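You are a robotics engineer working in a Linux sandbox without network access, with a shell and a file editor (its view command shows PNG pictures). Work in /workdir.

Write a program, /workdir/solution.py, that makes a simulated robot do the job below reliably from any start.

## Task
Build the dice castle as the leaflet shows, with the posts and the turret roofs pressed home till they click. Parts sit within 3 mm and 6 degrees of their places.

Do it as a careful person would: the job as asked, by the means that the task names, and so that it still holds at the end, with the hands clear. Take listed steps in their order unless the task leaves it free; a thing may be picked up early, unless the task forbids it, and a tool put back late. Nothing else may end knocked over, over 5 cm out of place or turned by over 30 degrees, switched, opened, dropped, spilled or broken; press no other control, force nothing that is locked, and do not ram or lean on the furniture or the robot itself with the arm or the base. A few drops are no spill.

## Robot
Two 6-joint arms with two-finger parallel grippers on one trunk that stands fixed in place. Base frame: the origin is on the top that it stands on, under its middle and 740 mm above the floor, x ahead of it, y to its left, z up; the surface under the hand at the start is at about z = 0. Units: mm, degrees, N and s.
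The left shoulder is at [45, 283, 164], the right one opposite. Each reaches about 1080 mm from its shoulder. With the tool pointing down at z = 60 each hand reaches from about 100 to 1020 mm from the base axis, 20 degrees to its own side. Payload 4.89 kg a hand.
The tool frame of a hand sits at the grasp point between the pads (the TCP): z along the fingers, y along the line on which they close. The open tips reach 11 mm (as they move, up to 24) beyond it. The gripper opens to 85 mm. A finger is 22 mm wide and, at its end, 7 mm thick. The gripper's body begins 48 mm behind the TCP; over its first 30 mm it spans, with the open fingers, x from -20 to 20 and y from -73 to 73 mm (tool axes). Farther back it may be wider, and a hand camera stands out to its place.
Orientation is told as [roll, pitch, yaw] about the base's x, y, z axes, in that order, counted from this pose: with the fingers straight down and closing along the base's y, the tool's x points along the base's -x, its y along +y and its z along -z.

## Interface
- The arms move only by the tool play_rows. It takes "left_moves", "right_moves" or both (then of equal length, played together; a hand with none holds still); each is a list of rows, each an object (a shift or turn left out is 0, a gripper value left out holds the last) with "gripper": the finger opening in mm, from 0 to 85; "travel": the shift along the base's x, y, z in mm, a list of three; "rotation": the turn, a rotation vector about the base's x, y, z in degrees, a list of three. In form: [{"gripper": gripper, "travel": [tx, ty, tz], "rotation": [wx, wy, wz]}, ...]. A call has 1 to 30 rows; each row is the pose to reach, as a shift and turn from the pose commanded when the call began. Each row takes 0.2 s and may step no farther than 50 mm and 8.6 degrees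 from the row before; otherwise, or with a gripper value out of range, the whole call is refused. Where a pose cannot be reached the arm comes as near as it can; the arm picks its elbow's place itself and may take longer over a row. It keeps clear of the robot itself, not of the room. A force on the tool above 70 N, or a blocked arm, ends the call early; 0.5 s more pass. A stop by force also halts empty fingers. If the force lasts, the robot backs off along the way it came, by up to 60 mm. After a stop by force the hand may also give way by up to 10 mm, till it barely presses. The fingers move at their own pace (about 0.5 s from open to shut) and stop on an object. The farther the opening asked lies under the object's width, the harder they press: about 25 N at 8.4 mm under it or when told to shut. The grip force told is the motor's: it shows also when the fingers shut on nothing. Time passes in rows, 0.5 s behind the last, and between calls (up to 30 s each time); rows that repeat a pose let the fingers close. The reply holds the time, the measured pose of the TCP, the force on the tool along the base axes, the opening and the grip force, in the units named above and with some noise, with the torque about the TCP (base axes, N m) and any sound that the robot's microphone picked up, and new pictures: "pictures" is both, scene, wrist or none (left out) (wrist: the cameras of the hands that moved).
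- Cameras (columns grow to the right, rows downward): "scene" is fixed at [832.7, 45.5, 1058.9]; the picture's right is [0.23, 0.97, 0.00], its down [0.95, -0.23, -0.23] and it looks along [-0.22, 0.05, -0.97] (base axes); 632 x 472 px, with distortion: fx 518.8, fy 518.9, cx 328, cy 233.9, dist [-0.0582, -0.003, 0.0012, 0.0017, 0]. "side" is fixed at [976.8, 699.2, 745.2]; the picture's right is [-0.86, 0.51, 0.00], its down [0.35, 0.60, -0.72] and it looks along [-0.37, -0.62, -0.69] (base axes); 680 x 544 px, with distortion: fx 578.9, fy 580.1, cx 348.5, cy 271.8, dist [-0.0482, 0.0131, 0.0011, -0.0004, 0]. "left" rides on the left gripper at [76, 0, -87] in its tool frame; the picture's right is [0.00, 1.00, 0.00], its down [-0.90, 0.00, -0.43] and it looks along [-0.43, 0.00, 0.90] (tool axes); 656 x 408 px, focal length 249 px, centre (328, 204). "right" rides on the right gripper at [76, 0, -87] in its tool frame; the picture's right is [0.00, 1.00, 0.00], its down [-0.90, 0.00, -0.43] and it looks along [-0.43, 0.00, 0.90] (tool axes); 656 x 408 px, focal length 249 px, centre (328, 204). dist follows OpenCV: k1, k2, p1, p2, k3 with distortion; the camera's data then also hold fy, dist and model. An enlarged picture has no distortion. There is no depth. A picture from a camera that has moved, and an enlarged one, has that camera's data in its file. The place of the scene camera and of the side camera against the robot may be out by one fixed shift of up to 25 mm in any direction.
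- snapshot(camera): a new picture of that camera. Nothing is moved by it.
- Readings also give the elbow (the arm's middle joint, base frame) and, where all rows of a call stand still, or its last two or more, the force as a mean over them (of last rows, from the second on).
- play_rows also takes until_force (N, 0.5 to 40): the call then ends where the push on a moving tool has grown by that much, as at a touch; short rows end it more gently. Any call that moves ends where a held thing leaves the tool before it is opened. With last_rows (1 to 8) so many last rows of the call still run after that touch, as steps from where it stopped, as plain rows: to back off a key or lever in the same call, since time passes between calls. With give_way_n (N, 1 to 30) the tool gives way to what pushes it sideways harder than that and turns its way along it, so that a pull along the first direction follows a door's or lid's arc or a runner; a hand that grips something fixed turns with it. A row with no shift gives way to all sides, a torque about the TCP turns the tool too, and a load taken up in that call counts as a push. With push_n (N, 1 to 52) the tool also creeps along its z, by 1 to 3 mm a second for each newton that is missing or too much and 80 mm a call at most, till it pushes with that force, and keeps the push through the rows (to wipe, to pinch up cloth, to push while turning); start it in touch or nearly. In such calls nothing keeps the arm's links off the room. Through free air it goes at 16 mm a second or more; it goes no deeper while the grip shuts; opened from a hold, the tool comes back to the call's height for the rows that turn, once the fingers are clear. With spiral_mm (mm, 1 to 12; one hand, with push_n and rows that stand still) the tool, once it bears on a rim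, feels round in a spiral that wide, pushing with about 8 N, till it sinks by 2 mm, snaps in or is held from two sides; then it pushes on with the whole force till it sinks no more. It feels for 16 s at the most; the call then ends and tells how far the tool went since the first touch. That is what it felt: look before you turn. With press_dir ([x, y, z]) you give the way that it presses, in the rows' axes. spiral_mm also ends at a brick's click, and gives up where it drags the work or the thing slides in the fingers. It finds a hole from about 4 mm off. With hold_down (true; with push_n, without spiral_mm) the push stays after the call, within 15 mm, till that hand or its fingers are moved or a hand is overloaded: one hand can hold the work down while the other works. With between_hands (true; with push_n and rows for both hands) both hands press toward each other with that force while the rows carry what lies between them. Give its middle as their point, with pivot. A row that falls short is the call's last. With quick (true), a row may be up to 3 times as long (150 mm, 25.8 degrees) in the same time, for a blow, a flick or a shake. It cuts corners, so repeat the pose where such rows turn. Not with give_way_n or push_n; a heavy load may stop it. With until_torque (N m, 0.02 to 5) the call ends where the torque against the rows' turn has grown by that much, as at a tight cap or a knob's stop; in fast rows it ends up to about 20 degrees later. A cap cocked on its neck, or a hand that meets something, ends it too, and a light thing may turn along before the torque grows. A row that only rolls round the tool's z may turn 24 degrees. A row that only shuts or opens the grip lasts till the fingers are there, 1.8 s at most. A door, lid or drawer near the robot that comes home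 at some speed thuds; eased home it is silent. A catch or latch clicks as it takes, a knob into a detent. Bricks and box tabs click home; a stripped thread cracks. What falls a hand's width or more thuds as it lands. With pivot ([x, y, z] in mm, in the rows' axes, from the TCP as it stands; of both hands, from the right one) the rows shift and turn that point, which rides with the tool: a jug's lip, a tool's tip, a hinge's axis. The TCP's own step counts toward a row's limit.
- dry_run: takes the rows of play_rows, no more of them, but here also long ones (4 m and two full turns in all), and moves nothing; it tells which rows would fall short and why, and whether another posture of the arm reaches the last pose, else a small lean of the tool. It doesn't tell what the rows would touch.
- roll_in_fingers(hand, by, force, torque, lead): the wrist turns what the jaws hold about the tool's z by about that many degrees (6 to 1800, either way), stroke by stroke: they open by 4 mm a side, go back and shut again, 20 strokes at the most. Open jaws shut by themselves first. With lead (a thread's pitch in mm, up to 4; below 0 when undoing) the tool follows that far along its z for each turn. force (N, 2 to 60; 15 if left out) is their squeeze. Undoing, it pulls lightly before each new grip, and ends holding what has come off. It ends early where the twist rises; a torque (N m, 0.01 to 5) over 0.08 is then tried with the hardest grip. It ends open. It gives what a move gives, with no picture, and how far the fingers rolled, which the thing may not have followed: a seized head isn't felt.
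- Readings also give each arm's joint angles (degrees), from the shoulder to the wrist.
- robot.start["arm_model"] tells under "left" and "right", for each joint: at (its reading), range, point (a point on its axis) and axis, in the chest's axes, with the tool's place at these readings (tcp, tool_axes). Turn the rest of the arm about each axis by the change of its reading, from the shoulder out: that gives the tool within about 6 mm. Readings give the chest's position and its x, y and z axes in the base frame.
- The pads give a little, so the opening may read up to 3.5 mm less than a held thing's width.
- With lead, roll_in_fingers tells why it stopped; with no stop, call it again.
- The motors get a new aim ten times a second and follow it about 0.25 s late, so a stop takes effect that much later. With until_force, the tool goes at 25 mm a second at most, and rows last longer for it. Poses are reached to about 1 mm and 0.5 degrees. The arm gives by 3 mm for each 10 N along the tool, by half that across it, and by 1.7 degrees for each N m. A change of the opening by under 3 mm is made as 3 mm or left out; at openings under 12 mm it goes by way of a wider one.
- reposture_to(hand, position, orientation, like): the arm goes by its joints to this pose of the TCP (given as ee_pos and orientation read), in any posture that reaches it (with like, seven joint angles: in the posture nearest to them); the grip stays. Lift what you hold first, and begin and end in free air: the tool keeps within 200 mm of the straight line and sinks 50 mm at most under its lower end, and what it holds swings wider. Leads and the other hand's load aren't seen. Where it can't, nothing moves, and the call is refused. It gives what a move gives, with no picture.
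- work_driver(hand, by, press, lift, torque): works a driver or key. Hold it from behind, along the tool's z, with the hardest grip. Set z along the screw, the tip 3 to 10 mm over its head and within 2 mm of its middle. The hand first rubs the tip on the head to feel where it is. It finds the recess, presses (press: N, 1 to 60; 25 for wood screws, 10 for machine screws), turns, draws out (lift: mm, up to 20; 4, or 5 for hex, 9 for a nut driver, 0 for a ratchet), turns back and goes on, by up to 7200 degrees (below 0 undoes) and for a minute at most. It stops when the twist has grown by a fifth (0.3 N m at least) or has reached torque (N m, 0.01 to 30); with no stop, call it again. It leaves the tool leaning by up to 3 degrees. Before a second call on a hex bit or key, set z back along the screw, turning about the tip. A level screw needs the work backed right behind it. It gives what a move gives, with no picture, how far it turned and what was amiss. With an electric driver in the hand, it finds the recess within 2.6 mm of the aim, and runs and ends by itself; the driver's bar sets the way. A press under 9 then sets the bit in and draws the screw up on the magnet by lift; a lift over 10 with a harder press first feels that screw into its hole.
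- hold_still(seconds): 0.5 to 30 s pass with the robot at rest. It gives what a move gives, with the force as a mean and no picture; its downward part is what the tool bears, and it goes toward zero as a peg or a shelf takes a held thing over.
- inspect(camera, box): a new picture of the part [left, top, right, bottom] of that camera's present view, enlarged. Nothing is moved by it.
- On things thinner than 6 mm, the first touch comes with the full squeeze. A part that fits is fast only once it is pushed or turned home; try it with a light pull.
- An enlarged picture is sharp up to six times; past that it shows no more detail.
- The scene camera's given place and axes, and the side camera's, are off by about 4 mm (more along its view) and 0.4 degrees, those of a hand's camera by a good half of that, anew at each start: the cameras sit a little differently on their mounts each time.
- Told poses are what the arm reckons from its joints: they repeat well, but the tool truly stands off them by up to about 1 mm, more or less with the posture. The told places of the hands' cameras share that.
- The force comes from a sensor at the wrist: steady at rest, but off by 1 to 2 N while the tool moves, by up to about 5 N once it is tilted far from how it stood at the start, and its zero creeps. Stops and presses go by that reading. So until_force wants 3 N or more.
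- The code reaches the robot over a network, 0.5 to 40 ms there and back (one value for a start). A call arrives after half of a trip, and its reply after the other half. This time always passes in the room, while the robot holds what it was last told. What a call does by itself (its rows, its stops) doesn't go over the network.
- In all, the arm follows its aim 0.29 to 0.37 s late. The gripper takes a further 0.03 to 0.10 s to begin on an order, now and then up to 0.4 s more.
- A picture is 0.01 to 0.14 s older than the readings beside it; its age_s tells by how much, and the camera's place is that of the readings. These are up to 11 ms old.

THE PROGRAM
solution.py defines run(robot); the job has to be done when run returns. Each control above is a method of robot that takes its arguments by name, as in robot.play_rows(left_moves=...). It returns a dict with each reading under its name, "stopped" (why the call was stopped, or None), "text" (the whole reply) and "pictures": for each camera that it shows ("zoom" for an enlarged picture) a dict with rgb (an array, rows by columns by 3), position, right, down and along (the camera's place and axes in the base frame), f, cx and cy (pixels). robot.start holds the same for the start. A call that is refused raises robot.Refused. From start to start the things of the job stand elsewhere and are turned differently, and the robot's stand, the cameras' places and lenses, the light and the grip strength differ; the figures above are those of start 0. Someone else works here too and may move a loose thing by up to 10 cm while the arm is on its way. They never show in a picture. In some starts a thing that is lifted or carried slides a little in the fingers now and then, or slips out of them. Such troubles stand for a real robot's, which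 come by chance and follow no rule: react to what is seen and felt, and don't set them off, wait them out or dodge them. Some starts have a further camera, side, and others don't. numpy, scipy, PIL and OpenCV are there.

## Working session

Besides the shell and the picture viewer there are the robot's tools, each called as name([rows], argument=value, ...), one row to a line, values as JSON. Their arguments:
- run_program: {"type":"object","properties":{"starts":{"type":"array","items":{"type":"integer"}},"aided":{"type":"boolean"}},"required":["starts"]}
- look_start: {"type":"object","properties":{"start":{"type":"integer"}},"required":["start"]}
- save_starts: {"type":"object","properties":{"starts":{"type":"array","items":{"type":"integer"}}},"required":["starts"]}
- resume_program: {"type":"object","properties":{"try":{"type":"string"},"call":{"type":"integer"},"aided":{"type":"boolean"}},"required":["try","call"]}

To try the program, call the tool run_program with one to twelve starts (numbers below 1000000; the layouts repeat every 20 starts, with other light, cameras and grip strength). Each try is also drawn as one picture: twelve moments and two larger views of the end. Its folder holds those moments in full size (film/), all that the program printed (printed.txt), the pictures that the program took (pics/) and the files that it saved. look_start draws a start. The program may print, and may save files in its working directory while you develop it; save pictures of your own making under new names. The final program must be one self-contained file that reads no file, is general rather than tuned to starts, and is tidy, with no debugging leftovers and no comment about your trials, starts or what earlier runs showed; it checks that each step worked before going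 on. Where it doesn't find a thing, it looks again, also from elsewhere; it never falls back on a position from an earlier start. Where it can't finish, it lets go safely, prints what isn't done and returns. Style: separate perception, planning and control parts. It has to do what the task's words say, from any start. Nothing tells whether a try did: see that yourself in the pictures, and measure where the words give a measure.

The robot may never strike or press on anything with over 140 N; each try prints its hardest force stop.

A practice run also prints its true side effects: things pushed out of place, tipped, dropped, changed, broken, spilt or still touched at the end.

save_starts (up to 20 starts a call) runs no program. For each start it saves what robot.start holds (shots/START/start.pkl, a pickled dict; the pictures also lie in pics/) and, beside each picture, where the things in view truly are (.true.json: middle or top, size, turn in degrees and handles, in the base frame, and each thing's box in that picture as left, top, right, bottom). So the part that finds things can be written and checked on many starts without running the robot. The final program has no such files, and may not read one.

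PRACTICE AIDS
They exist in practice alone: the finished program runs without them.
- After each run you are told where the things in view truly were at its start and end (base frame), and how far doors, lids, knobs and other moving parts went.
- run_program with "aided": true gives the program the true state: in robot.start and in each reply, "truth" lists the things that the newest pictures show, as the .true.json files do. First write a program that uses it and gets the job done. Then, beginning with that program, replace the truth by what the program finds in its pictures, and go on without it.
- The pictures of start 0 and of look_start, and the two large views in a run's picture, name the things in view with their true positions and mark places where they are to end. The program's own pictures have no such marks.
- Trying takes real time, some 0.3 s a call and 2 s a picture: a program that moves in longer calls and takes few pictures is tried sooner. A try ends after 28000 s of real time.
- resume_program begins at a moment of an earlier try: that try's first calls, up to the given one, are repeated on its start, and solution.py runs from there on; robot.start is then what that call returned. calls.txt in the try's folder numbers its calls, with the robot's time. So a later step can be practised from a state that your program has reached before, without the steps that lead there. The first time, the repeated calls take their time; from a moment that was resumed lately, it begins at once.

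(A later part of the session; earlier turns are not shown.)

```bash
cd /workdir; cat src/k_fetch.py src/j_survey.py
```

```text
# ======================================================================================
# The job: fetching a part
# ======================================================================================

LIFT = 25       # how far a part is drawn straight up when taken


class Fetcher:
    """Gets a part into a hand that holds it as its seat requires."""

    def __init__(self, crew, surveyor):
        self.crew, self.surveyor = crew, surveyor
        self.origin = None      # where the part in hand was taken from

    def _meetings(self, thing, step):
        scene, kind = self.crew.scene, thing.kind
        room = scene.room(without=[thing])
        bodies = {side: arm.body.holding(85) for side, arm in self.crew.arms.items()}
        swivels = (0, 15, -15) if not thing.stands else (0, 25, -25, 45, -45) if kind is BANNER else (0,)
        return (Meetings(room, bodies, kind, thing.pose, LIFT, swivels),
                Meetings(room, bodies, kind, scene.seat(step), step.travel + LIFT, preferred=thing.pose))

    def plan(self, thing, step):
        """The best way to get a thing to a step's seat: in one hand, by a stopover, or from hand to hand."""
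        source, target = self._meetings(thing, step)
        best = plan_carry(source, target)
        if cost_of(best) > 6:
            best = min(best, plan_handover(source, target), key=cost_of)
        if cost_of(best) > (3 if thing.kind.rights else 8) and not thing.stands:
            best = min(best, plan_regrip(source, target, cost_of(best)), key=cost_of)
        return best

    def choose(self, step):
        """A loose part for a step, and the plan for it."""
        parts = [thing for thing in self.crew.scene.loose if thing.kind is step.kind]
        parts = parts or list(filter(None, [self.surveyor.search_everywhere(step.kind)]))
        if len(parts) > 1:
            parts.sort(key=lambda thing: cost_of(plan_carry(*self._meetings(thing, step), limit=3)))
        options = []
        for thing in parts:
            thing = thing if thing.stands or thing.examined else self.surveyor.examine(thing)
            options.append((thing, self.plan(thing, step)))
            if cost_of(options[-1][1]) < 12:
                break
        if not any(plan for _, plan in options):
            for thing, _ in options:
                thing.examined = thing.stands = False
            raise NoWay(f"no {step.kind.name} can be reached" if parts else f"no {step.kind.name} is seen")
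        return min(options, key=lambda option: cost_of(option[1]))

    def fetch(self, step):
        """Returns the arm that holds the part."""
        for _ in range(4):
            thing, plan = self.choose(step)
            arm = self.take(plan.take, thing)
            if plan.give:
                arm = self.hand_over(arm, plan)
            if plan.stopover is None:
                arm.load.pose = arm.load.pose @ inverse(plan.leave.pose) @ self.crew.scene.seat(step)
                return arm
            self.set_down(arm, plan.leave.pose, plan.stopover)
        raise Setback(f"the {step.kind.name} doesn't come to lie as wanted")

    def grasp(self, arm, reach, thing, uncertainty):
        """Looks at a thing from just before it, then moves in and shuts the fingers on it."""
        crew, hold = self.crew, reach.hold
        tool, pose = reach.pose @ hold.tool, thing.pose
        for _ in range(3):
            view = crew.look(arm, apply(pose, thing.shape.vertices * 1.15))
            fit = Fit([(thing.shape, pose)], uncertainty, [view], crew.scene.things(thing))
            if fit.support < 0.4:
                raise Lost(thing)
            moved, pose, tool = gap_between(tool, fit.motion @ tool)[0], fit.pose, fit.motion @ tool
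            if moved < 5:
                break
            arm.line(tool @ shift(z=-HOVER))
        arm.line(tool @ shift(z=12 - HOVER))
        arm.feel(tool @ shift(z=12 - HOVER), tool, 5, last=6)
        if gap_between(arm.pose, tool)[0] > 3 or not -4 < arm.grip(0) - hold.width < 2.5:
            arm.grip(hold.opening)
            arm.line(tool @ shift(z=-HOVER))
            raise Lost(thing)
        arm.load = Thing(thing.kind, inverse(hold.tool))

    def take(self, reach, thing):
        arm, tool = self.crew.arms[reach.side], reach.pose @ reach.hold.tool
        self.crew.travel(arm, tool @ shift(z=-HOVER), reach.hold.opening, [tool, shift(z=LIFT) @ tool])
        per_mm = np.degrees(1 / thing.shape.radius)
        self.grasp(arm, reach, thing, spread((2.5, 2.5, 0.8), np.array([0.7, 0.7, 1.5]) * per_mm))
        self.crew.scene.loose.remove(thing)
        self.origin = arm.carried.pose
        arm.line(shift(z=LIFT) @ arm.pose)
        return arm

    def hand_over(self, giver, plan):
        taker, tool = self.crew.other(giver), plan.receive.pose @ plan.receive.hold.tool
        self.crew.travel(giver, plan.give.pose @ plan.give.hold.tool)
        self.crew.travel(taker, tool @ shift(z=-HOVER), plan.receive.hold.opening, alone=True)
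        giver.check_load()
        try:
            self.grasp(taker, plan.receive, Thing(giver.load.kind, plan.receive.pose), spread(2, 3))
        except Lost as lost:
            giver.check_load()
            raise Setback(f"the {lost.thing.kind.name} can't be taken over") from lost
        giver.let_go()
        return taker

    def set_down(self, arm, release, rest):
        """Lowers the part in hand by feel to a pose, and lets it go; rest is the pose that it should then take."""
        kind, tool = arm.load.kind, release @ inverse(arm.load.pose)
        self.crew.travel(arm, shift(z=LIFT) @ tool, onward=[tool])
        arm.feel(shift(z=LIFT) @ tool, shift(z=-8) @ tool, 4, last=16)
        self.crew.scene.loose.append(Thing(kind, rest))
        arm.let_go()

    def put_aside(self, arm):
        """Frees a hand of its part: back where it came from, else resting on a free spot, else just set on one."""
        room, part = self.crew.scene.room(), arm.carried
        hold = Hold(round(arm.body.opening), min(round(arm.body.opening) + 14, 85), inverse(arm.load.pose), 0)
        meetings = Meetings(room, {arm.side: arm.body.holding(85)}, part.kind, part.pose, LIFT)
        spots = [set_on(spot, part.shape, part.pose) for spot in free_spots(room, part.centre, part.shape.radius)]
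        places = [(self.origin @ symmetry,) * 2 for symmetry in part.kind.symmetries[:1]]
        places += [*itertools.islice(stopovers(part.kind, part.pose, room), 64), *zip(spots, spots)]
        for (release, rest), limit in ((place, limit) for limit in (5, 30) for place in places):
            tool = release @ hold.tool
            if tool[2, 2] < 0.1 and meetings.effort(arm.side, hold, tool) < limit:
                return self.set_down(arm, release, rest)
        raise NoWay(f"there is no place to put the {part.kind.name} down")


# ======================================================================================
# The job: looking for the things
# ======================================================================================

def patch(centre, half, height):
    """Points that span a block of space standing on the mat."""
    return np.array(list(itertools.product((-half, 0, half), (-half, 0, half), (0, height)))) + (*centre[:2], MAT_THICKNESS)


class Surveyor:
    """Takes the cameras about and fills in the scene from what they show."""

    def __init__(self, crew):
        self.crew = crew
        self.searches = 0       # each search looks from other sides than the one before

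    def first_survey(self):
        """Finds the mat, the leaflet, the base and the parts, and calibrates the hand cameras on the base."""
        crew = self.crew
        overview = self._overview()
        scene = crew.scene
        scene.unknown = [scene.unknown_space(*scene.bounds())]
        views = []
        for azimuths in ((180, 90, 0, 270), (45, 135, 225, 315)):
            views += self._sweep(azimuths)
            scene.mat = find_mat(views) or scene.mat
            if found := Search(views, scene.mat, *scene.bounds()).find({BASE: 1}):
                break
        else:
            raise Setback("the base isn't seen")
        base = found[0].thing
        views += [view for arm in crew.arms.values() for view in crew.look_round(
            apply(base.pose, base.shape.vertices), (45, 315) if arm.side == "left" else (135, 225), 300, 65, arms=[arm])]
        self._calibrate(views, base)
        scene.castle = [base]
        self._collect_kit(views)
        self._place_leaflet(overview, views)
        scene.unknown = []

    def _overview(self):
        """Finds the mat and the leaflet in the room's camera, with the arms farther aside if need be."""
        crew = self.crew
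        pictures = crew.link.readings["pictures"]
        for attempt in range(3):
            views = {name: crew.fixed_view(pictures[name]) for name in ("scene", "side") if name in pictures}
            mat, leaflet = find_mat(views.values()), find_leaflet(views["scene"])
            if mat and (leaflet is not None or attempt == 2):
                crew.scene = Scene(mat, None if leaflet is None else Thing(LEAFLET, leaflet))
                return views["scene"]
            for arm in crew.arms.values():
                arm.line(shift(0, 60 * np.sign(arm.pose[1, 3]), 40) @ arm.pose)
            pictures = crew.link.call("snapshot", camera="scene")["pictures"]
        raise Setback("the mat isn't seen")

    def _sweep(self, azimuths):
        """Views of both halves of the mat."""
        mat, crew = self.crew.scene.mat, self.crew
        views = []
        for side, sign in (("left", 1), ("right", -1)):
            points = patch(mat.spot(-0.2, 0.52 * sign), 0.55 * mat.half[1], 100)
            views += crew.look_round(points, [sign * azimuth for azimuth in azimuths], 380, arms=[crew.arms[side]])
        return views

    def _calibrate(self, views, base):
        base.pose, mounts = calibrate(views, base, {side: arm.mount for side, arm in self.crew.arms.items()})
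        base.pose = levelled(base.pose, MAT_THICKNESS + BASE_HEIGHT)
        for side, arm in self.crew.arms.items():
            arm.mount = mounts[side]
        for view in views:
            view.camera = view.tool @ mounts[view.side]

    def _place_leaflet(self, overview, views):
        """The room's camera stands off its told place; the kit tells by how much, and so where the leaflet is."""
        scene = self.crew.scene
        kit = Fit(scene.things(), spread(13, 0.4), [overview], most=120, pivot=overview.camera[:3, 3])
        if scene.leaflet and kit.support > 0.4:
            overview.camera = inverse(kit.motion) @ overview.camera
            guess = Thing(LEAFLET, levelled(inverse(kit.motion) @ scene.leaflet.pose, 0))
            fit = Fit([guess], spread((8, 8, 1), (0.2, 0.2, 1.5)), [overview])
            scene.leaflet.pose = fit.pose if fit.support > 0.6 else guess.pose

    def _collect_kit(self, views):
        """The tall things come first, since they hide the others in part."""
        scene = self.crew.scene
        counts = collections.Counter(step.kind for step in STEPS)
        tall = {kind: count for kind, count in counts.items() if kind.slender}
        for wanted in (tall | {STAND: 2}, counts - collections.Counter(tall)):
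            self._collect(Search(views, scene.mat, *scene.bounds(), scene.things()), wanted, standing=True)

    def _collect(self, search, wanted, standing=False):
        found = search.find({kind: count for kind, count in wanted.items() if count}, standing)
        for sighting in found:
            self.crew.scene.add(sighting)
        return [sighting.thing for sighting in found]

    def _views_round(self, points, distance):
        scene = self.crew.scene
        self.searches += 1
        scene.unknown = [scene.unknown_space(points.min(axis=0), points.max(axis=0))]
        try:
            return self.crew.look_round(points, np.array([30, 150, 270]) + 47 * (self.searches % 5), distance, 50)
        finally:
            scene.unknown = []

    def search_near(self, kind, centre, half, height):
        """Looks for a thing round a place from several sides; adds it to the scene and returns it, or None."""
        scene, points = self.crew.scene, patch(centre, half, height)
        views = self._views_round(points, max(210, 2.5 * half))
        low, high = points.min(axis=0) - (10, 10, MAT_THICKNESS), points.max(axis=0) + 10
        search = Search(views, scene.mat, low, high, scene.things(), float(np.clip(half / 25, 1.5, 3)))
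        return next(iter(self._collect(search, {kind: 1})), None)

    def search_everywhere(self, kind):
        scene = self.crew.scene
        self.searches += 1
        views = self._sweep(np.array([180, 90, 0, 270]) + 23 * (self.searches % 4))
        return next(iter(self._collect(Search(views, scene.mat, *scene.bounds(), scene.things()), {kind: 1})), None)

    def examine(self, thing):
        """Takes a closer look at a loose thing; returns it as it is now found."""
        self.crew.scene.loose.remove(thing)
        top = apply(thing.pose, thing.shape.vertices)[:, 2].max()
        found = self.search_near(thing.kind, thing.centre, thing.shape.radius + 12, max(top, 45))
        if found is None:
            raise Lost(thing)
        found.examined = True
        return found

    def find_again(self, thing):
        """Looks for a thing that was moved or has dropped, first round where it was."""
        if thing.kind is BASE:
            return self._find_castle()
        reach = min(thing.shape.radius, 50) + 105
        height = max(np.ptp(thing.shape.vertices, axis=0).max(), 60)
        return self.search_near(thing.kind, thing.centre, reach, height) or self.search_everywhere(thing.kind)

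    def _find_castle(self):
        scene = self.crew.scene
        points = patch(scene.castle[0].centre, 200, 10 + max(thing.centre[2] for thing in scene.castle))
        views = self._views_round(points, 380)
        low, high = points.min(axis=0) - Z * MAT_THICKNESS, points.max(axis=0)
        for sighting in Search(views, scene.mat, low, high, scene.loose + scene.holders).find({BASE: 1}):
            scene.move_castle(sighting.thing.pose)
        fit = Fit(scene.castle, spread((4, 4, 1), (0.2, 0.2, 2)), views, scene.loose + scene.holders, most=150)
        if fit.support < 0.4:
            raise Lost(scene.castle[0])
        scene.move_castle(fit.pose)
```

```bash
cd /workdir; cat src/a_geometry.py src/b_shapes.py src/c_kit.py
```

```text
"""Builds the dice castle with two arms and their hand cameras.

Parts of this file: geometry, the kit's shapes, perception, planning, control, the job.
Poses are 4x4 matrices in the robot's base frame; units are mm, degrees, N and s.
"""
import collections
import functools
import itertools

import cv2
import numpy as np
from scipy import ndimage
from scipy.optimize import least_squares, linear_sum_assignment
from scipy.spatial import ConvexHull, cKDTree
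from scipy.spatial.distance import cdist
from scipy.spatial.transform import Rotation


# ======================================================================================
# Geometry
# ======================================================================================

X, Y, Z = np.eye(3)


def frame(position=(0, 0, 0), axes=None):
    pose = np.eye(4)
    pose[:3, 3] = position
    if axes is not None:
        pose[:3, :3] = axes
    return pose


def shift(x=0.0, y=0.0, z=0.0):
    return frame((x, y, z))


def turn(axis, degrees=1.0):
    """Rotation about an axis through the origin; the axis' length scales the angle."""
    return frame(axes=cv2.Rodrigues(np.radians(degrees) * np.asarray(axis, float))[0])


def inverse(pose):
    return frame(-pose[:3, :3].T @ pose[:3, 3], pose[:3, :3].T)


def apply(pose, points):
    return np.asarray(points, float) @ pose[:3, :3].T + pose[:3, 3]


def unit(vector):
    vector = np.asarray(vector, float)
    return vector / np.maximum(np.linalg.norm(vector, axis=-1, keepdims=True), 1e-12)


def turn_between(start, end):
    """Rotation vector (degrees, base axes) that takes one pose's axes to another's."""
    return Rotation.from_matrix(end[:3, :3] @ start[:3, :3].T).as_rotvec(degrees=True)


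def angle_between(a, b):
    return float(np.degrees(np.arccos(np.clip(unit(a) @ unit(b), -1, 1))))


def gap_between(a, b):
    """Distance and angle between two poses."""
    return float(np.linalg.norm(a[:3, 3] - b[:3, 3])), float(np.linalg.norm(turn_between(a, b)))


def blend(start, end, share):
    pose = turn(turn_between(start, end), share) @ start
    pose[:3, 3] = start[:3, 3] + share * (end[:3, 3] - start[:3, 3])
    return pose


def align(source, target):
    """The smallest rotation that takes one direction to another."""
    axis = np.cross(source, target)
    if np.linalg.norm(axis) < 1e-9:
        axis = np.cross(source, X if abs(unit(source)[0]) < 0.9 else Y)
    return turn(unit(axis), angle_between(source, target))


HAND_DOWN = turn(Y, 180)


# ======================================================================================
# Shapes: unions of convex solids
# ======================================================================================

class Solid:
    """A convex piece of one colour."""

    def __init__(self, points, paint):
        hull = ConvexHull(points)
        self.paint = paint
        self.points, self.triangles = hull.points, hull.simplices
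        self.vertices = hull.points[hull.vertices]
        self.planes = np.unique(np.round(hull.equations, 5), axis=0)
        self.edges = []
        for i, (corners, neighbours) in enumerate(zip(hull.simplices, hull.neighbors)):
            for k, j in enumerate(neighbours):
                normals = hull.equations[[i, j], :3]
                if j > i and normals[0] @ normals[1] < 0.9999:
                    self.edges.append((*hull.points[np.delete(corners, k)], *normals))


def box(xs, ys, zs, paint="grey"):
    return Solid(np.array(list(itertools.product(xs, ys, zs)), float), paint)


def slab(outline, ys, paint):
    """An outline of (x, z) points drawn out along y."""
    return Solid(np.array([(x, y, z) for x, z in outline for y in ys], float), paint)


def circle(radius, x=0.0, y=0.0, z=0.0, sides=32):
    angle = np.arange(sides) * 2 * np.pi / sides
    return np.column_stack([x + radius * np.cos(angle), y + radius * np.sin(angle), np.full(sides, z)])


def square(half, x=0.0, y=0.0, z=0.0):
    return np.array([(x + i * half, y + j * half, z) for i, j in ((1, 1), (-1, 1), (-1, -1), (1, -1))])


def lathe(profile, paint="grey", x=0.0, y=0.0, sides=32):
    """A round solid from (radius, z) points."""
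    return Solid(np.vstack([circle(radius, x, y, z, sides) for radius, z in profile]), paint)


Edges = collections.namedtuple("Edges", "point along left right inward rounded paint")


class Shape:
    """A thing's solids, the outlines of its holes, and points sampled on its edges and skin."""

    EDGE_STEP = 1.5

    def __init__(self, solids, holes=(), skin_step=4.0):
        self.solids = solids
        self.vertices = np.vstack([solid.vertices for solid in solids])
        self.low, self.high = self.vertices.min(axis=0), self.vertices.max(axis=0)
        self.centre = (self.low + self.high) / 2
        self.radius = float(np.linalg.norm(self.vertices - self.centre, axis=1).max())
        self.planes = np.vstack([solid.planes for solid in solids])
        self.first_plane = np.cumsum([0] + [len(solid.planes) for solid in solids[:-1]])
        self.holes, self.skin_step = holes, skin_step

    def depth(self, points):
        """How far points lie outside (above 0) or inside (below 0); never more than the true distance."""
        heights = points @ self.planes[:, :3].T + self.planes[:, 3]
        return np.maximum.reduceat(heights, self.first_plane, axis=-1).min(axis=-1)

    def clearance(self, points, cap):
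        points = points[np.all((points > self.low - cap) & (points < self.high + cap), axis=1)]
        return min(cap, float(self.depth(points).min())) if len(points) else cap

    def edges(self):
        lines = [(*edge, -unit(edge[2] + edge[3]), solid.paint) for solid in self.solids for edge in solid.edges]
        for loop in self.holes:
            lines += [(a, b, Z, -Z, unit((a + b) / 2 - loop.mean(axis=0)), self.solids[0].paint)
                      for a, b in zip(loop, np.roll(loop, 1, axis=0))]
        rows, paints, carried = [], [], 0.0
        for a, b, left, right, inward, paint in lines:
            carried += np.linalg.norm(b - a) / self.EDGE_STEP
            count, carried = int(carried), carried % 1
            for share in (np.arange(count) + 0.5) / max(count, 1):
                rows.append((a + share * (b - a), unit(b - a), left, right, inward))
                paints.append(paint)
        point, along, left, right, inward = np.array(rows).transpose(1, 0, 2)
        rounded = np.sum(left * right, axis=1) > np.cos(np.radians(13))
        # An edge of one solid is no edge of the whole where other solids bury it or run flush with it.
        angle = (np.arange(36) + 0.27) * np.pi / 18
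        ring = (np.cos(angle)[:, None, None] * inward + np.sin(angle)[:, None, None] * np.cross(along, inward))
        filled = sum(self.depth(point + 0.1 * probe) < 0 for probe in ring)
        is_hole = np.sum(left * right, axis=1) < -0.999
        keep = is_hole | np.where(rounded, filled < 20, (np.abs(filled - 18) > 1) & (filled < 35))
        return Edges(*(values[keep] for values in (point, along, left, right, inward, rounded, np.array(paints))))

    def skin(self):
        points = [self.vertices]
        for solid in self.solids:
            for corners in solid.points[solid.triangles]:
                steps = int(np.ptp(corners, axis=0).max() / self.skin_step * 1.5) + 1
                i, j = np.triu_indices(steps + 1)
                points.append(np.column_stack([i, j - i, steps - j]) @ corners / steps)
        points = np.vstack(points)
        return points[np.unique(np.round(points / self.skin_step), axis=0, return_index=True)[1]]

    def hides(self, points, eye):
        """Which points (in the shape's frame) the shape covers, seen from the eye."""
        hidden = np.zeros(len(points), bool)
        rays = eye - points
        share = np.clip(np.sum((self.centre - points) * rays, axis=1) / np.sum(rays * rays, axis=1), 0, 1)
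        near = np.linalg.norm(points + share[:, None] * rays - self.centre, axis=1) < self.radius + 1
        if near.any():
            normals = self.planes[:, :3].T.astype(np.float32)
            height = points[near].astype(np.float32) @ normals + (self.planes[:, 3] + 0.06).astype(np.float32)
            rate = rays[near].astype(np.float32) @ normals
            reach = -height / np.where(np.abs(rate) < 1e-6, np.float32(1e-6), rate)
            enter = np.maximum.reduceat(np.where(rate <= -1e-6, reach, 0), self.first_plane, axis=1)
            leave = np.minimum.reduceat(np.where(rate > -1e-6, reach, 1), self.first_plane, axis=1)
            hidden[near] = np.any(np.maximum(enter, 0) < np.minimum(leave, 1), axis=1)
        return hidden


# ======================================================================================
# The kit: its parts, where the leaflet puts them, and how each can be held
# ======================================================================================
# A part's origin is the point that comes to rest on its seat; z is up, x is toward the tray.

CORNERS = [(-36, -36), (-36, 36), (36, -36), (36, 36)]
SOCKETS = [(133.6, -47.5, 9), (133.6, 47.5, 9)]
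BASE_HEIGHT, POCKET_DEPTH, MAT_THICKNESS = 14, 10, 6
POST_HEIGHT, LOW_WALL, HIGH_WALL, TURRET_HEIGHT, STAND_HEIGHT = 112, 100, 111, 18, 62
LEAFLET_WIDTH, LEAFLET_LENGTH, LEAFLET_LEAN, LEAFLET_FOOT = 420, 300, 60, 7


def base_shape():
    heights = (-BASE_HEIGHT, 7)
    solids = [box((-50, 50), (-52, 52), (-BASE_HEIGHT, 0)), box((133.5, 138), (-52, 52), heights),
              box((50, 138), (-52, 52), (-BASE_HEIGHT, -9), "felt")]
    for x, y, z in SOCKETS:
        solids += [box((50, 138), (y, np.sign(y) * 52), heights), lathe([(9, -BASE_HEIGHT), (9, z)], x=x, y=y)]
    return Shape(solids, [square(25.5)] + [square(5.2, *at) for at in CORNERS] + [circle(3.4, *at) for at in SOCKETS])


def post_shape():
    solids = [box((-4, 4), (-4, 4), (0, POST_HEIGHT)),
              Solid(np.vstack([square(5), square(5, z=-8.5), square(4, z=-10)]), "grey"),
              lathe([(3.7, POST_HEIGHT), (3.7, 114.5), (1.6, 120)])]
    grooves = ((2, 0), (2, POST_HEIGHT - 3.5), (2.9, POST_HEIGHT))
    rib = np.array([(x, y, z) for groove, z in grooves for x in (groove, 8) for y in (groove, 8)])
    return Shape(solids + [Solid(rib * (i, j, 1), "grey") for i in (-1, 1) for j in (-1, 1)])


def wall_shape(height, gate=0, prints=()):
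    def sheet(left, right, foot, top):
        outline = [(x, z) for x in (-1.5, 1.5) for z in (foot or 2, top)] + [(x, foot) for x in (-0.5, 0.5)]
        return slab(outline, (left, right), "pale")
    legs = [sheet(side * 20, side * 31.5, 0, gate) for side in (-1, 1)] if gate else []
    marks = [Solid(np.array([(x, side * y, z) for x in (-1.7, 1.7) for side in (-1, 1) for y, z in outline]), paint)
             for paint, outline in prints]
    return Shape([sheet(-31.5, 31.5, gate, height)] + legs + marks)


def baffle_shape(drop, paint):
    outlines = [[(-5, 0), (5, 0), (5, 11), (-5, 11)],
                [(-5, 0), (-2, 0), (-2, -10), (-4.2, -12.6), (-5, -12.6)],
                [(2, 0), (5, 0), (5, -drop - 3.3), (2, -drop - 1.9)],
                [(5, -drop), (5, -drop - 3.3), (38, -drop - 15.4), (38, -drop - 18.7)]]
    return Shape([slab(outline, (-27, 27), paint) for outline in outlines])


def ring_shape():
    solids = []
    for x, y in CORNERS:
        solids += [lathe([(11, 0), (11, TURRET_HEIGHT)], x=x, y=y),
                   lathe([(3.3, TURRET_HEIGHT), (3.3, 23), (2, 25)], x=x, y=y)]
    pieces = [((-36, 36), (0, 12))] + [((middle - 4, middle + 4), (12, 18)) for middle in (-16, 0, 16)]
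    for across, (along, heights) in itertools.product(((-43, -34), (34, 43)), pieces):
        solids += [box(along, across, heights), box(across, along, heights)]
    return Shape(solids)


def roof_shape():
    return Shape([lathe([(11.5, 0), (11.5, 10)], "red"), lathe([(12.5, 10), (1.3, 33.2)], "red")], [circle(3.8)])


def banner_shape():
    flag = [(x, y, z) for x in (-2.5, 2.5) for y, z in ((0, 29.5), (10, 37), (-10, 37), (10, 61), (-10, 61))]
    return Shape([lathe([(3, 0), (3, -10.5), (2.2, -12)], "yellow"), lathe([(6.5, 0), (6.5, 15)], "yellow"),
                  lathe([(2, 15), (2, 64)], "yellow"), Solid(np.array(flag, float), "blue")])


def on_leaflet(across, up):
    """Points of the leaflet's leaning board, from the table under the middle of its lower edge."""
    lean = np.radians(LEAFLET_LEAN)
    return np.multiply.outer(across, Y) + np.multiply.outer(up, (-np.cos(lean), 0, np.sin(lean))) + LEAFLET_FOOT * Z


def leaflet_shape():
    corners = on_leaflet(np.array([-0.5, -0.5, 0.5, 0.5]) * LEAFLET_WIDTH, np.array([0, 1, 0, 1]) * LEAFLET_LENGTH)
    return Shape([Solid(np.vstack([corners, corners - 3 * X]), "paper")], skin_step=8)


# Where a part can be held: the middle between the pads, the line on which they close, the part's width there,
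# the best direction for the fingers to point in, and how far the tips may reach beyond the middle (best first).
Grip = collections.namedtuple("Grip", "middle closing width pointing depths")


class Kind:
    """A sort of thing: its shape, the directions that can point down when it lies loose, how many turns about z
    leave it the same, its grips (best first), the holder that it may stand in, and the lean from which it rights
    itself when let go."""

    def __init__(self, name, shape, lies, turns=1, grips=(), holder=None, rights=0):
        self.name, self.shape, self.turns, self.grips, self.rights = name, shape, turns, grips, rights
        self.paint, self.holder = shape.solids[0].paint, holder and Shape([holder])
        self.rests = [(align(unit(down), -Z), shape) for down in lies]
        if holder:
            self.rests.append((np.eye(4), Shape(shape.solids + [holder], shape.holes)))
        self.slender = bool(holder) and len(lies) == 1
        self.symmetries = [turn(Z, 360 * i / turns) for i in range(turns)]


def wall_kind(name, height, **features):
    grips = [Grip((0, 0, height - 10), X, 3, -Z, (10,)), Grip((0, 0, 45), Y, 63, X, (8, 0.6))]
    return Kind(name, wall_shape(height, **features), [X], 2, grips, box((-5, 5), (-36, 36), (0, 16), "pale"))


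def baffle_kind(paint, drop):
    grips = [Grip((0, 0, 3), X, 10, -Z, (8,)), Grip((8, 0, -drop), Y, 54, -X, (6, 0)),
             Grip((28, 0, -drop - 12.4), unit((0.42, 0, 0.91)), 3, unit((-0.91, 0, 0.42)), (6,))]
    lies = [(-np.sin(angle), 0, -np.cos(angle)) for angle in np.radians([30, 45, 60, 74, 90, 180, 210, 235])]
    return Kind(paint + " baffle", baffle_shape(drop, paint), lies + [Y, -Y], 1, grips, STAND_PLATE)


STAND_PLATE = box((-1.5, 1.5), (-31.5, 31.5), (-STAND_HEIGHT, 0), "pale")
STAND = Kind("stand", Shape([STAND_PLATE]), [-Z], 2)
LEAFLET = Kind("leaflet", leaflet_shape(), [-Z])
BASE = Kind("base", base_shape(), [-Z])
RAMP = Kind("ramp", Shape([slab([(25, 0), (25, 10), (-20, 40), (-25, 40), (-25, 0)], (-25, 25), "brown")]),
            [-Z, -X, Y, -Y, (30, 0, 45)], 1,
            [Grip((-8, 0, 22), Y, 50, -Z, (8, 3)), Grip((0, 0, 8), X, 50, -Z, (5,)),
             Grip((-20, 0, 20), Z, 40, X, (4,))])
POST = Kind("post", post_shape(), [X], 4, [Grip((0, 0, z), Y, 16, -Z, (12, 5, 0)) for z in (100, 65, 30)],
            box((-10, 10), (-10, 10), (-10, 0), "pale"))
GATE = wall_kind("gate wall", LOW_WALL, gate=36,
                 prints=[("blue", [(0, 54.5), (9, 66), (9, 83)]), ("grey", [(22, 36), (22, 42.5)])])
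PLAIN = wall_kind("plain wall", LOW_WALL)
WINDOW = wall_kind("window wall", HIGH_WALL, prints=[("grey", [(6.5, 57), (6.5, 82), (4.6, 86.5), (0, 88.5)])])
ORANGE, YELLOW = baffle_kind("orange", 35.4), baffle_kind("yellow", 11.6)
RING = Kind("ring", ring_shape(), [-Z, Z], 4, [Grip((38.5, 0, 10), X, 9, -Z, (7,))])
ROOF = Kind("roof", roof_shape(), [-Z, (23.2, 0, 11.2)], 24, [Grip((0, 0, 10), Y, 25, -Z, (7, 4))], rights=28)
BANNER = Kind("banner", banner_shape(), [X], 2,
              [Grip((0, 0, 54), X, 5, -Z, (11,)), Grip((0, 0, 9), Y, 13, X, (5,)), Grip((0, 0, 50), Y, 20, X, (3,))],
              lathe([(9, -12), (9, 0)], "pale"))


class Thing:
    stands = False      # whether it is in its holder
    examined = False    # whether it has been looked at from close by

    def __init__(self, kind, pose, shape=None):
        self.kind, self.pose, self.shape = kind, pose, shape or kind.shape

    @property
    def centre(self):
        return apply(self.pose, self.shape.centre)

    def __iter__(self):
        return iter((self.shape, self.pose))


# A part's seat in the base's frame, the kind of part that guides it there, how far it slides down from its first
# contact, and whether it clicks home.
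Step = collections.namedtuple("Step", "kind seat guide travel clicks", defaults=(False,))
STEPS = [
    Step(RAMP, shift(z=-POCKET_DEPTH), BASE, POCKET_DEPTH),
    *(Step(POST, shift(x, y), BASE, 10, True) for x, y in CORNERS),
    Step(PLAIN, shift(-36), POST, 120), Step(GATE, shift(36), POST, 120),
    *(Step(WINDOW, shift(y=y) @ turn(Z, 90), POST, 120) for y in (-36, 36)),
    Step(ORANGE, shift(35.7, 0, LOW_WALL) @ turn(Z, 180), POST, 74),
    Step(YELLOW, shift(-35.7, 0, LOW_WALL), POST, 50),
    Step(RING, shift(z=POST_HEIGHT), POST, 8),
    *(Step(ROOF, shift(x, y, POST_HEIGHT + TURRET_HEIGHT), RING, 7, True) for x, y in CORNERS),
    *(Step(BANNER, shift(*socket), BASE, 12) for socket in SOCKETS),
]
```

```bash
cd /workdir; cat src/d_fit.py
```

```text
# ======================================================================================
# Perception: pictures, and fitting a shape to their edges
# ======================================================================================

# Each paint from lit to shaded, as log(red/green), log(blue/green) and log brightness against the mat's colour,
# with how far a colour may stray from that line.
PAINTS = {
    "mat": ([(0.10, 0.06, 0.4), (0.0, 0.03, 0.0), (-0.4, 0.0, -0.9)], 0.10),
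    "wood": ([(0.69, 0.01, 0.9), (0.81, -0.20, 0.25), (0.93, -0.38, -0.3)], 0.045),
    "pale": ([(0.52, 0.26, 1.0), (0.61, 0.12, 0.55), (0.66, 0.05, -0.1)], 0.055),
    "grey": ([(0.53, 0.35, 0.4), (0.54, 0.34, -0.4)], 0.06),
    "dark": ([(0.55, 0.33, -0.5), (0.58, 0.28, -2.2)], 0.17),
    "brown": ([(0.88, -0.03, 0.15), (1.10, -0.30, -0.6), (1.30, -0.60, -1.5)], 0.07),
    "orange": ([(1.08, -0.35, 0.4), (1.27, -1.0, -0.25), (1.5, -1.6, -0.9)], 0.11),
    "yellow": ([(0.66, -0.6, 0.65), (0.72, -1.25, 0.0), (0.8, -1.7, -0.7)], 0.13),
    "red": ([(1.6, 0.05, -0.1), (2.2, 0.07, -0.8), (2.5, 0.0, -1.6)], 0.16),
    "felt": ([(1.1, 0.26, 0.1), (1.95, 0.36, -1.1)], 0.08),
    "blue": ([(0.1, 0.72, 0.2), (-0.9, 1.1, -1.0)], 0.18),
}
LOOKS_LIKE = {"pale": {"pale": 1, "wood": 0.42, "grey": 0.3}, "paper": {"pale": 1, "grey": 1},
              "grey": {"grey": 1, "dark": 1}, "brown": {"brown": 1, "red": 0.6, "orange": 0.3}}


def log_colours(rgb):
    return np.log(rgb.astype(np.float32) + 4)


def mat_colour(pictures):
    """The mat's colour as a camera shows it, which tells that camera's gain and colour cast."""
    colours = np.vstack([log_colours(picture["rgb"][::3, ::3]).reshape(-1, 3) for picture in pictures])
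    green = (colours[:, 1] > colours[:, 0] + 0.3) & (colours[:, 1] > colours[:, 2] + 0.08) & (colours[:, 1] > 3.6)
    return np.median(colours[green], axis=0) if green.sum() > 300 else np.log([72, 125, 95])


class Palette:
    """A table from colours to the chance that they show each paint."""

    LOW, STEP, COUNT = np.array([-1.4, -2.0, -2.6]), np.array([0.03, 0.03, 0.12]), (150, 120, 34)
    SCALE = np.array([1, 1, 0.35])      # brightness varies more than hue

    def __init__(self):
        grid = np.float32((self.LOW + np.indices(self.COUNT, np.int16).reshape(3, -1).T * self.STEP) * self.SCALE)
        chances = {}
        for name, (line, stray) in PAINTS.items():
            line, miss = np.float32(np.array(line) * self.SCALE), np.inf
            for a, b in zip(line, line[1:]):
                nearest = a + np.clip((grid - a) @ (b - a) / np.sum((b - a) ** 2), 0, 1)[:, None] * (b - a)
                miss = np.minimum(miss, np.sum((grid - nearest) ** 2, axis=1))
            chances[name] = (1 + miss / (6 * stray ** 2)) ** -4 / stray
        total = sum(chances.values()) + 0.01
        self.tables = {name: np.float16(sum(share * chances[paint] for paint, share in shares.items()) / total)
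                       for name, shares in ({name: {name: 1} for name in PAINTS} | LOOKS_LIKE).items()}

    def entries(self, rgb, mat):
        colours = cv2.GaussianBlur(log_colours(rgb), (0, 0), 0.6) - np.float32(mat)
        features = colours @ np.float32([[1, 0, 1 / 3], [-1, -1, 1 / 3], [0, 1, 1 / 3]])
        index = np.rint((features - self.LOW) / self.STEP).astype(int)
        return np.int32(np.ravel_multi_index(tuple(np.moveaxis(index, -1, 0)), self.COUNT, mode="clip"))


PALETTE = Palette()


def covered(points, eye, screens):
    """Which points some (shape, pose) pairs hide from the eye."""
    hidden = np.zeros(len(points), bool)
    for shape, pose in screens:
        back = inverse(pose)
        hidden[~hidden] = shape.hides(apply(back, points[~hidden]), apply(back, eye))
    return hidden


class View:
    """A picture with its camera's pose, the mat's colour in it, and the solid things known to stand in its way."""

    def __init__(self, picture, camera, mat, screens=()):
        self.rgb, self.camera, self.mat, self.screens = picture["rgb"], camera, mat, list(screens)
        self.focal = picture["f"]
        self.middle = np.array([picture["cx"], picture["cy"]]) - 0.5
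        self.size = np.array(self.rgb.shape[1::-1])
        self._slopes = {}

    def project(self, points):
        local = apply(inverse(self.camera), points)
        return self.middle + self.focal * local[..., :2] / np.maximum(local[..., 2:], 1.0)

    def ray(self, pixels):
        flat = (np.asarray(pixels, float) - self.middle) / self.focal
        return unit(np.concatenate([flat, np.ones_like(flat[..., :1])], axis=-1) @ self.camera[:3, :3].T)

    def on_level(self, pixels, z):
        rays = self.ray(pixels)
        return self.camera[:3, 3] + rays * (z - self.camera[2, 3]) / np.minimum(rays[..., 2:], -1e-3)

    def contains(self, pixels, border=0):
        return np.all((pixels >= border) & (pixels <= self.size - 1 - border), axis=-1)

    def screened(self, points, others=()):
        """Which points the hands or the given (shape, pose) pairs cover."""
        return covered(points, self.camera[:3, 3], [*self.screens, *others])

    def slopes(self, blur):
        """Colour gradients along x and y at a scale, and the level of their noise."""
        if blur not in self._slopes:
            image = cv2.GaussianBlur(np.log(self.rgb.astype(np.float32) + 25), (0, 0), blur)
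            dx, dy = (cv2.Sobel(image, cv2.CV_32F, i, 1 - i, scale=blur / 8) for i in (1, 0))
            self._slopes[blur] = dx, dy, float(np.median(np.linalg.norm(dx[::4, ::4], axis=2))) + 0.002
        return self._slopes[blur]

    def entries(self):
        return PALETTE.entries(self.rgb, self.mat)

    def paint(self, name, where=np.s_[:]):
        """How well the pixels (or those at an index) match a paint, from 0 to 1."""
        return np.float32(PALETTE.tables[name][self.entries[where]])

    def outline(self, solid, pose):
        """The corners, in pixels, of the outline of as much of a solid as lies before the camera."""
        points = apply(pose, solid.vertices)
        ahead = lambda points: apply(inverse(self.camera), points)[:, 2] > 10
        if not ahead(points).all():
            points = apply(pose, np.linspace(*np.array(solid.edges).transpose(1, 0, 2)[:2], 8)).reshape(-1, 3)
            points = points[ahead(points)]
        return cv2.convexHull(np.float32(self.project(points)))[:, 0] if len(points) > 2 else np.zeros((0, 2))

    def open_pixels(self):
        """1 where no screen covers the picture, else 0."""
        mask = np.ones(self.rgb.shape[:2], np.uint8)
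        for outline in (self.outline(solid, pose) for shape, pose in self.screens for solid in shape.solids):
            if len(outline):
                cv2.fillConvexPoly(mask, np.int32(outline), 0)
        return mask

    def homography(self, corner, cell):
        """From the cells of a level grid with that corner to pixels."""
        lens = np.array([[self.focal, 0, self.middle[0]], [0, self.focal, self.middle[1]], [0, 0, 1]])
        return lens @ inverse(self.camera)[:3] @ np.column_stack([(cell, 0, 0, 0), (0, cell, 0, 0), (*corner, 1)])


def sample(image, pixels):
    pixels = np.asarray(pixels, np.float32)
    grid = pixels.reshape(len(pixels), -1, 2)
    values = cv2.remap(image, grid[..., 0], grid[..., 1], cv2.INTER_LINEAR, borderMode=cv2.BORDER_REPLICATE)
    return values.reshape(pixels.shape[:-1] + image.shape[2:])


def spread(mm, degrees, axes=None):
    """A pose's uncertainty: columns are shifts and turns of one standard deviation."""
    axes = np.eye(3) if axes is None else axes[:3, :3]
    columns = np.zeros((6, 6))
    columns[:3, :3], columns[3:, 3:] = axes * np.broadcast_to(mm, 3), axes * np.broadcast_to(degrees, 3)
    return columns


def nudged(pose, twist, pivot):
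    return shift(*(pivot + twist[:3])) @ turn(twist[3:]) @ shift(*-pivot) @ pose


class EdgeMatches:
    """The visible edge points of a posed shape in a view, each with the picture's edges near it."""

    CANDIDATES = 4

    def __init__(self, shape, pose, view, others, most):
        self.view, edges = view, shape.edges
        eye = apply(inverse(pose), view.camera[:3, 3])
        sight = eye - edges.point
        faces = np.sum(sight * edges.left, axis=1), np.sum(sight * edges.right, axis=1)
        wanted = np.where(edges.rounded, faces[0] * faces[1] <= 0, np.maximum(*faces) > 0)
        wanted &= np.abs(np.sum(unit(sight) * edges.along, axis=1)) < 0.97
        wanted &= view.contains(view.project(apply(pose, edges.point)), 3)
        index = np.flatnonzero(wanted)
        index = index[::len(index) // (2 * most) + 1]
        index = index[~shape.hides(edges.point[index], eye)]
        index = index[~view.screened(apply(pose, edges.point[index]), others)]
        self.count, self.local, self.paints = len(index), edges.point[index], edges.paint[index]
        self.points = apply(pose, self.local)
        self.pixels = view.project(self.points)
        step = lambda directions: view.project(self.points + 0.1 * directions @ pose[:3, :3].T) - self.pixels
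        self.normals = unit(step(edges.along[index]))[:, ::-1] * (1, -1)
        self.normals *= np.where(np.sum(step(edges.inward[index]) * self.normals, axis=1) > 0, 1, -1)[:, None]
        # How many pixels a point moves across its edge for a millimetre along each base axis.
        self.pull = np.stack([np.sum((view.project(self.points + 0.01 * axis) - self.pixels) * self.normals, axis=1)
                              for axis in (X, Y, Z)], axis=1) * 100

    def jacobian(self, pivot):
        return np.hstack([self.pull, np.radians(np.cross(self.points - pivot, self.pull))])

    def search(self, reach):
        """Finds the edges within reach (pixels) that have the part's paint on their inner side."""
        self.blur = blur = 1 if reach <= 16 else 2 if reach <= 36 else 4
        offsets = np.arange(-int(reach / blur) - 1, int(reach / blur) + 2) * float(blur)
        pixels = self.pixels[:, None] + offsets[:, None] * self.normals[:, None]
        dx, dy, noise = self.view.slopes(blur)
        dx, dy, (nx, ny) = sample(dx, pixels), sample(dy, pixels), self.normals.T[:, :, None, None]
        across, along = np.linalg.norm(dx * nx + dy * ny, axis=2), np.linalg.norm(dx * ny - dy * nx, axis=2)
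        before, here, after = across[:, :-2], across[:, 1:-1], across[:, 2:]
        is_edge = (here > before) & (here >= after) & (here > 2.5 * noise) & (here > 1.8 * along[:, 1:-1])
        strength = np.where(is_edge & self.view.contains(pixels[:, 1:-1], 1), here / (here + 6 * noise), 0)
        inner = pixels[:, 1:-1] + (1.5 + 1.5 * blur) * self.normals[:, None]
        inner = np.clip(np.rint(inner), 0, self.view.size - 1).astype(int)
        for name in set(self.paints):
            rows = self.paints == name
            strength[rows] *= 0.2 + 0.8 * self.view.paint(name, (inner[rows, :, 1], inner[rows, :, 0]))
        place = offsets[1:-1] + blur * (before - after) / np.minimum(2 * (before - 2 * here + after), -1e-9)
        best = np.argsort(-strength, axis=1)[:, :self.CANDIDATES]
        self.strength = np.take_along_axis(strength, best, 1)
        self.offsets = np.where(self.strength > 0, np.take_along_axis(place, best, 1), 1e3)


class Fit:
    """The pose of a rigid group of (shape, pose) pairs from the edges in some views, given the guess' uncertainty.

    pose is that of the first; support is the share of the visible edges that the pictures confirm.
    """

    STAGES = (1.0, 0.3, 0.08, 0.0)
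    INDEPENDENT = 30        # the edge points of a view count as this many separate measurements

    def __init__(self, group, uncertainty, views, others=(), stages=STAGES, most=350, pivot=None):
        group = [tuple(member) for member in group]
        self.pose, self.motion = group[0][1], np.eye(4)
        self.support = self.quality = self.surprise = 0.0
        self.covariance = uncertainty @ uncertainty.T
        pivot = apply(self.pose, group[0][0].centre) if pivot is None else pivot
        state, dice = np.zeros(6), np.random.default_rng(0)
        for scale in stages:
            moved = [(shape, self.motion @ pose) for shape, pose in group]
            found = [[EdgeMatches(shape, pose, view, [*moved[:i], *moved[i + 1:], *others], most)
                      for i, (shape, pose) in enumerate(moved)] for view in views]
            self.matches, weights = [], []
            for in_view in found:
                count = sum(matches.count for matches in in_view)
                self.matches += [matches for matches in in_view if matches.count and count >= 8]
                weights += [self.INDEPENDENT / max(count, 100)] * (count if count >= 8 else 0)
            if not self.matches:
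                return
            slopes = [matches.jacobian(apply(self.motion, pivot)) @ uncertainty for matches in self.matches]
            for matches, slope in zip(self.matches, slopes):
                matches.search(np.clip(2.5 * scale * np.percentile(np.linalg.norm(slope, axis=1), 80), 5, 90))
            self._slope, self._weight = np.vstack(slopes), np.array(weights)
            self._offsets = np.vstack([matches.offsets for matches in self.matches])
            self._strength = np.vstack([matches.strength for matches in self.matches])
            self._blur = np.concatenate([np.full(matches.count, matches.blur) for matches in self.matches])
            steps = [self._descend(start, state) for start in self._starts(scale, state, dice)]
            step = max(steps, key=lambda step: self._merit(step[None], state, 1.0)[0])
            state = state + step
            self.motion = nudged(np.eye(4), uncertainty @ state, pivot)
            self.pose = self.motion @ group[0][1]
        self.residuals, self.weights = self._nearest(step, 1.0)
        self.support = float(np.mean((np.abs(self.residuals) < 1.6) & (self.weights > 0.04)))
        self.quality = float(np.mean(self.weights))
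        self.covariance = uncertainty @ np.linalg.inv(self._normal_matrix(self.weights)) @ uncertainty.T
        self.surprise = float(np.linalg.norm(state))

    def _starts(self, scale, state, dice):
        """The standing pose and the most promising of many random ones near it."""
        starts = np.zeros((1, 6))
        if scale > 0:
            tries = dice.normal(size=(900, 6)) * scale * dice.uniform(0.4, 1.4, (900, 1))
            for keep in (30, 5):
                tries = tries[np.argsort(-self._merit(tries, state, 2.5, stride=3))[:keep]]
                if keep > 5:
                    tries = np.repeat(tries, 20, axis=0) + dice.normal(size=(20 * keep, 6)) * scale * 0.25
            starts = np.vstack([starts, tries])
        return starts

    def _merit(self, steps, state, width, stride=1):
        rows = slice(None, None, stride)
        moved = (steps @ self._slope[rows].T).astype(np.float32)
        miss = (self._offsets[rows].astype(np.float32) - moved[..., None]) / (width * self._blur[rows, None])
        hit = np.max(self._strength[rows] / (1 + miss * miss), axis=2)
        return 6 * stride * hit @ self._weight[rows] - 0.5 * np.sum((state + steps) ** 2, axis=1)

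    def _nearest(self, step, width):
        miss = self._offsets - (self._slope @ step)[:, None]
        weights = self._strength / (1 + (miss / (width * self._blur[:, None])) ** 2) ** 2
        rows, best = np.arange(len(miss)), np.argmax(weights, axis=1)
        return miss[rows, best], weights[rows, best]

    def _normal_matrix(self, weights):
        return np.eye(6) + self._slope.T @ (self._slope * (weights * self._weight * 4 / self._blur ** 2)[:, None])

    def _descend(self, step, state):
        for width in (3, 2.5, 2, 1.5, 1.2, 1, 1, 1):
            miss, weights = self._nearest(step, width)
            push = self._slope.T @ (weights * self._weight * 4 / self._blur ** 2 * miss) - (state + step)
            step = step + np.linalg.solve(self._normal_matrix(weights), push)
        return step
```

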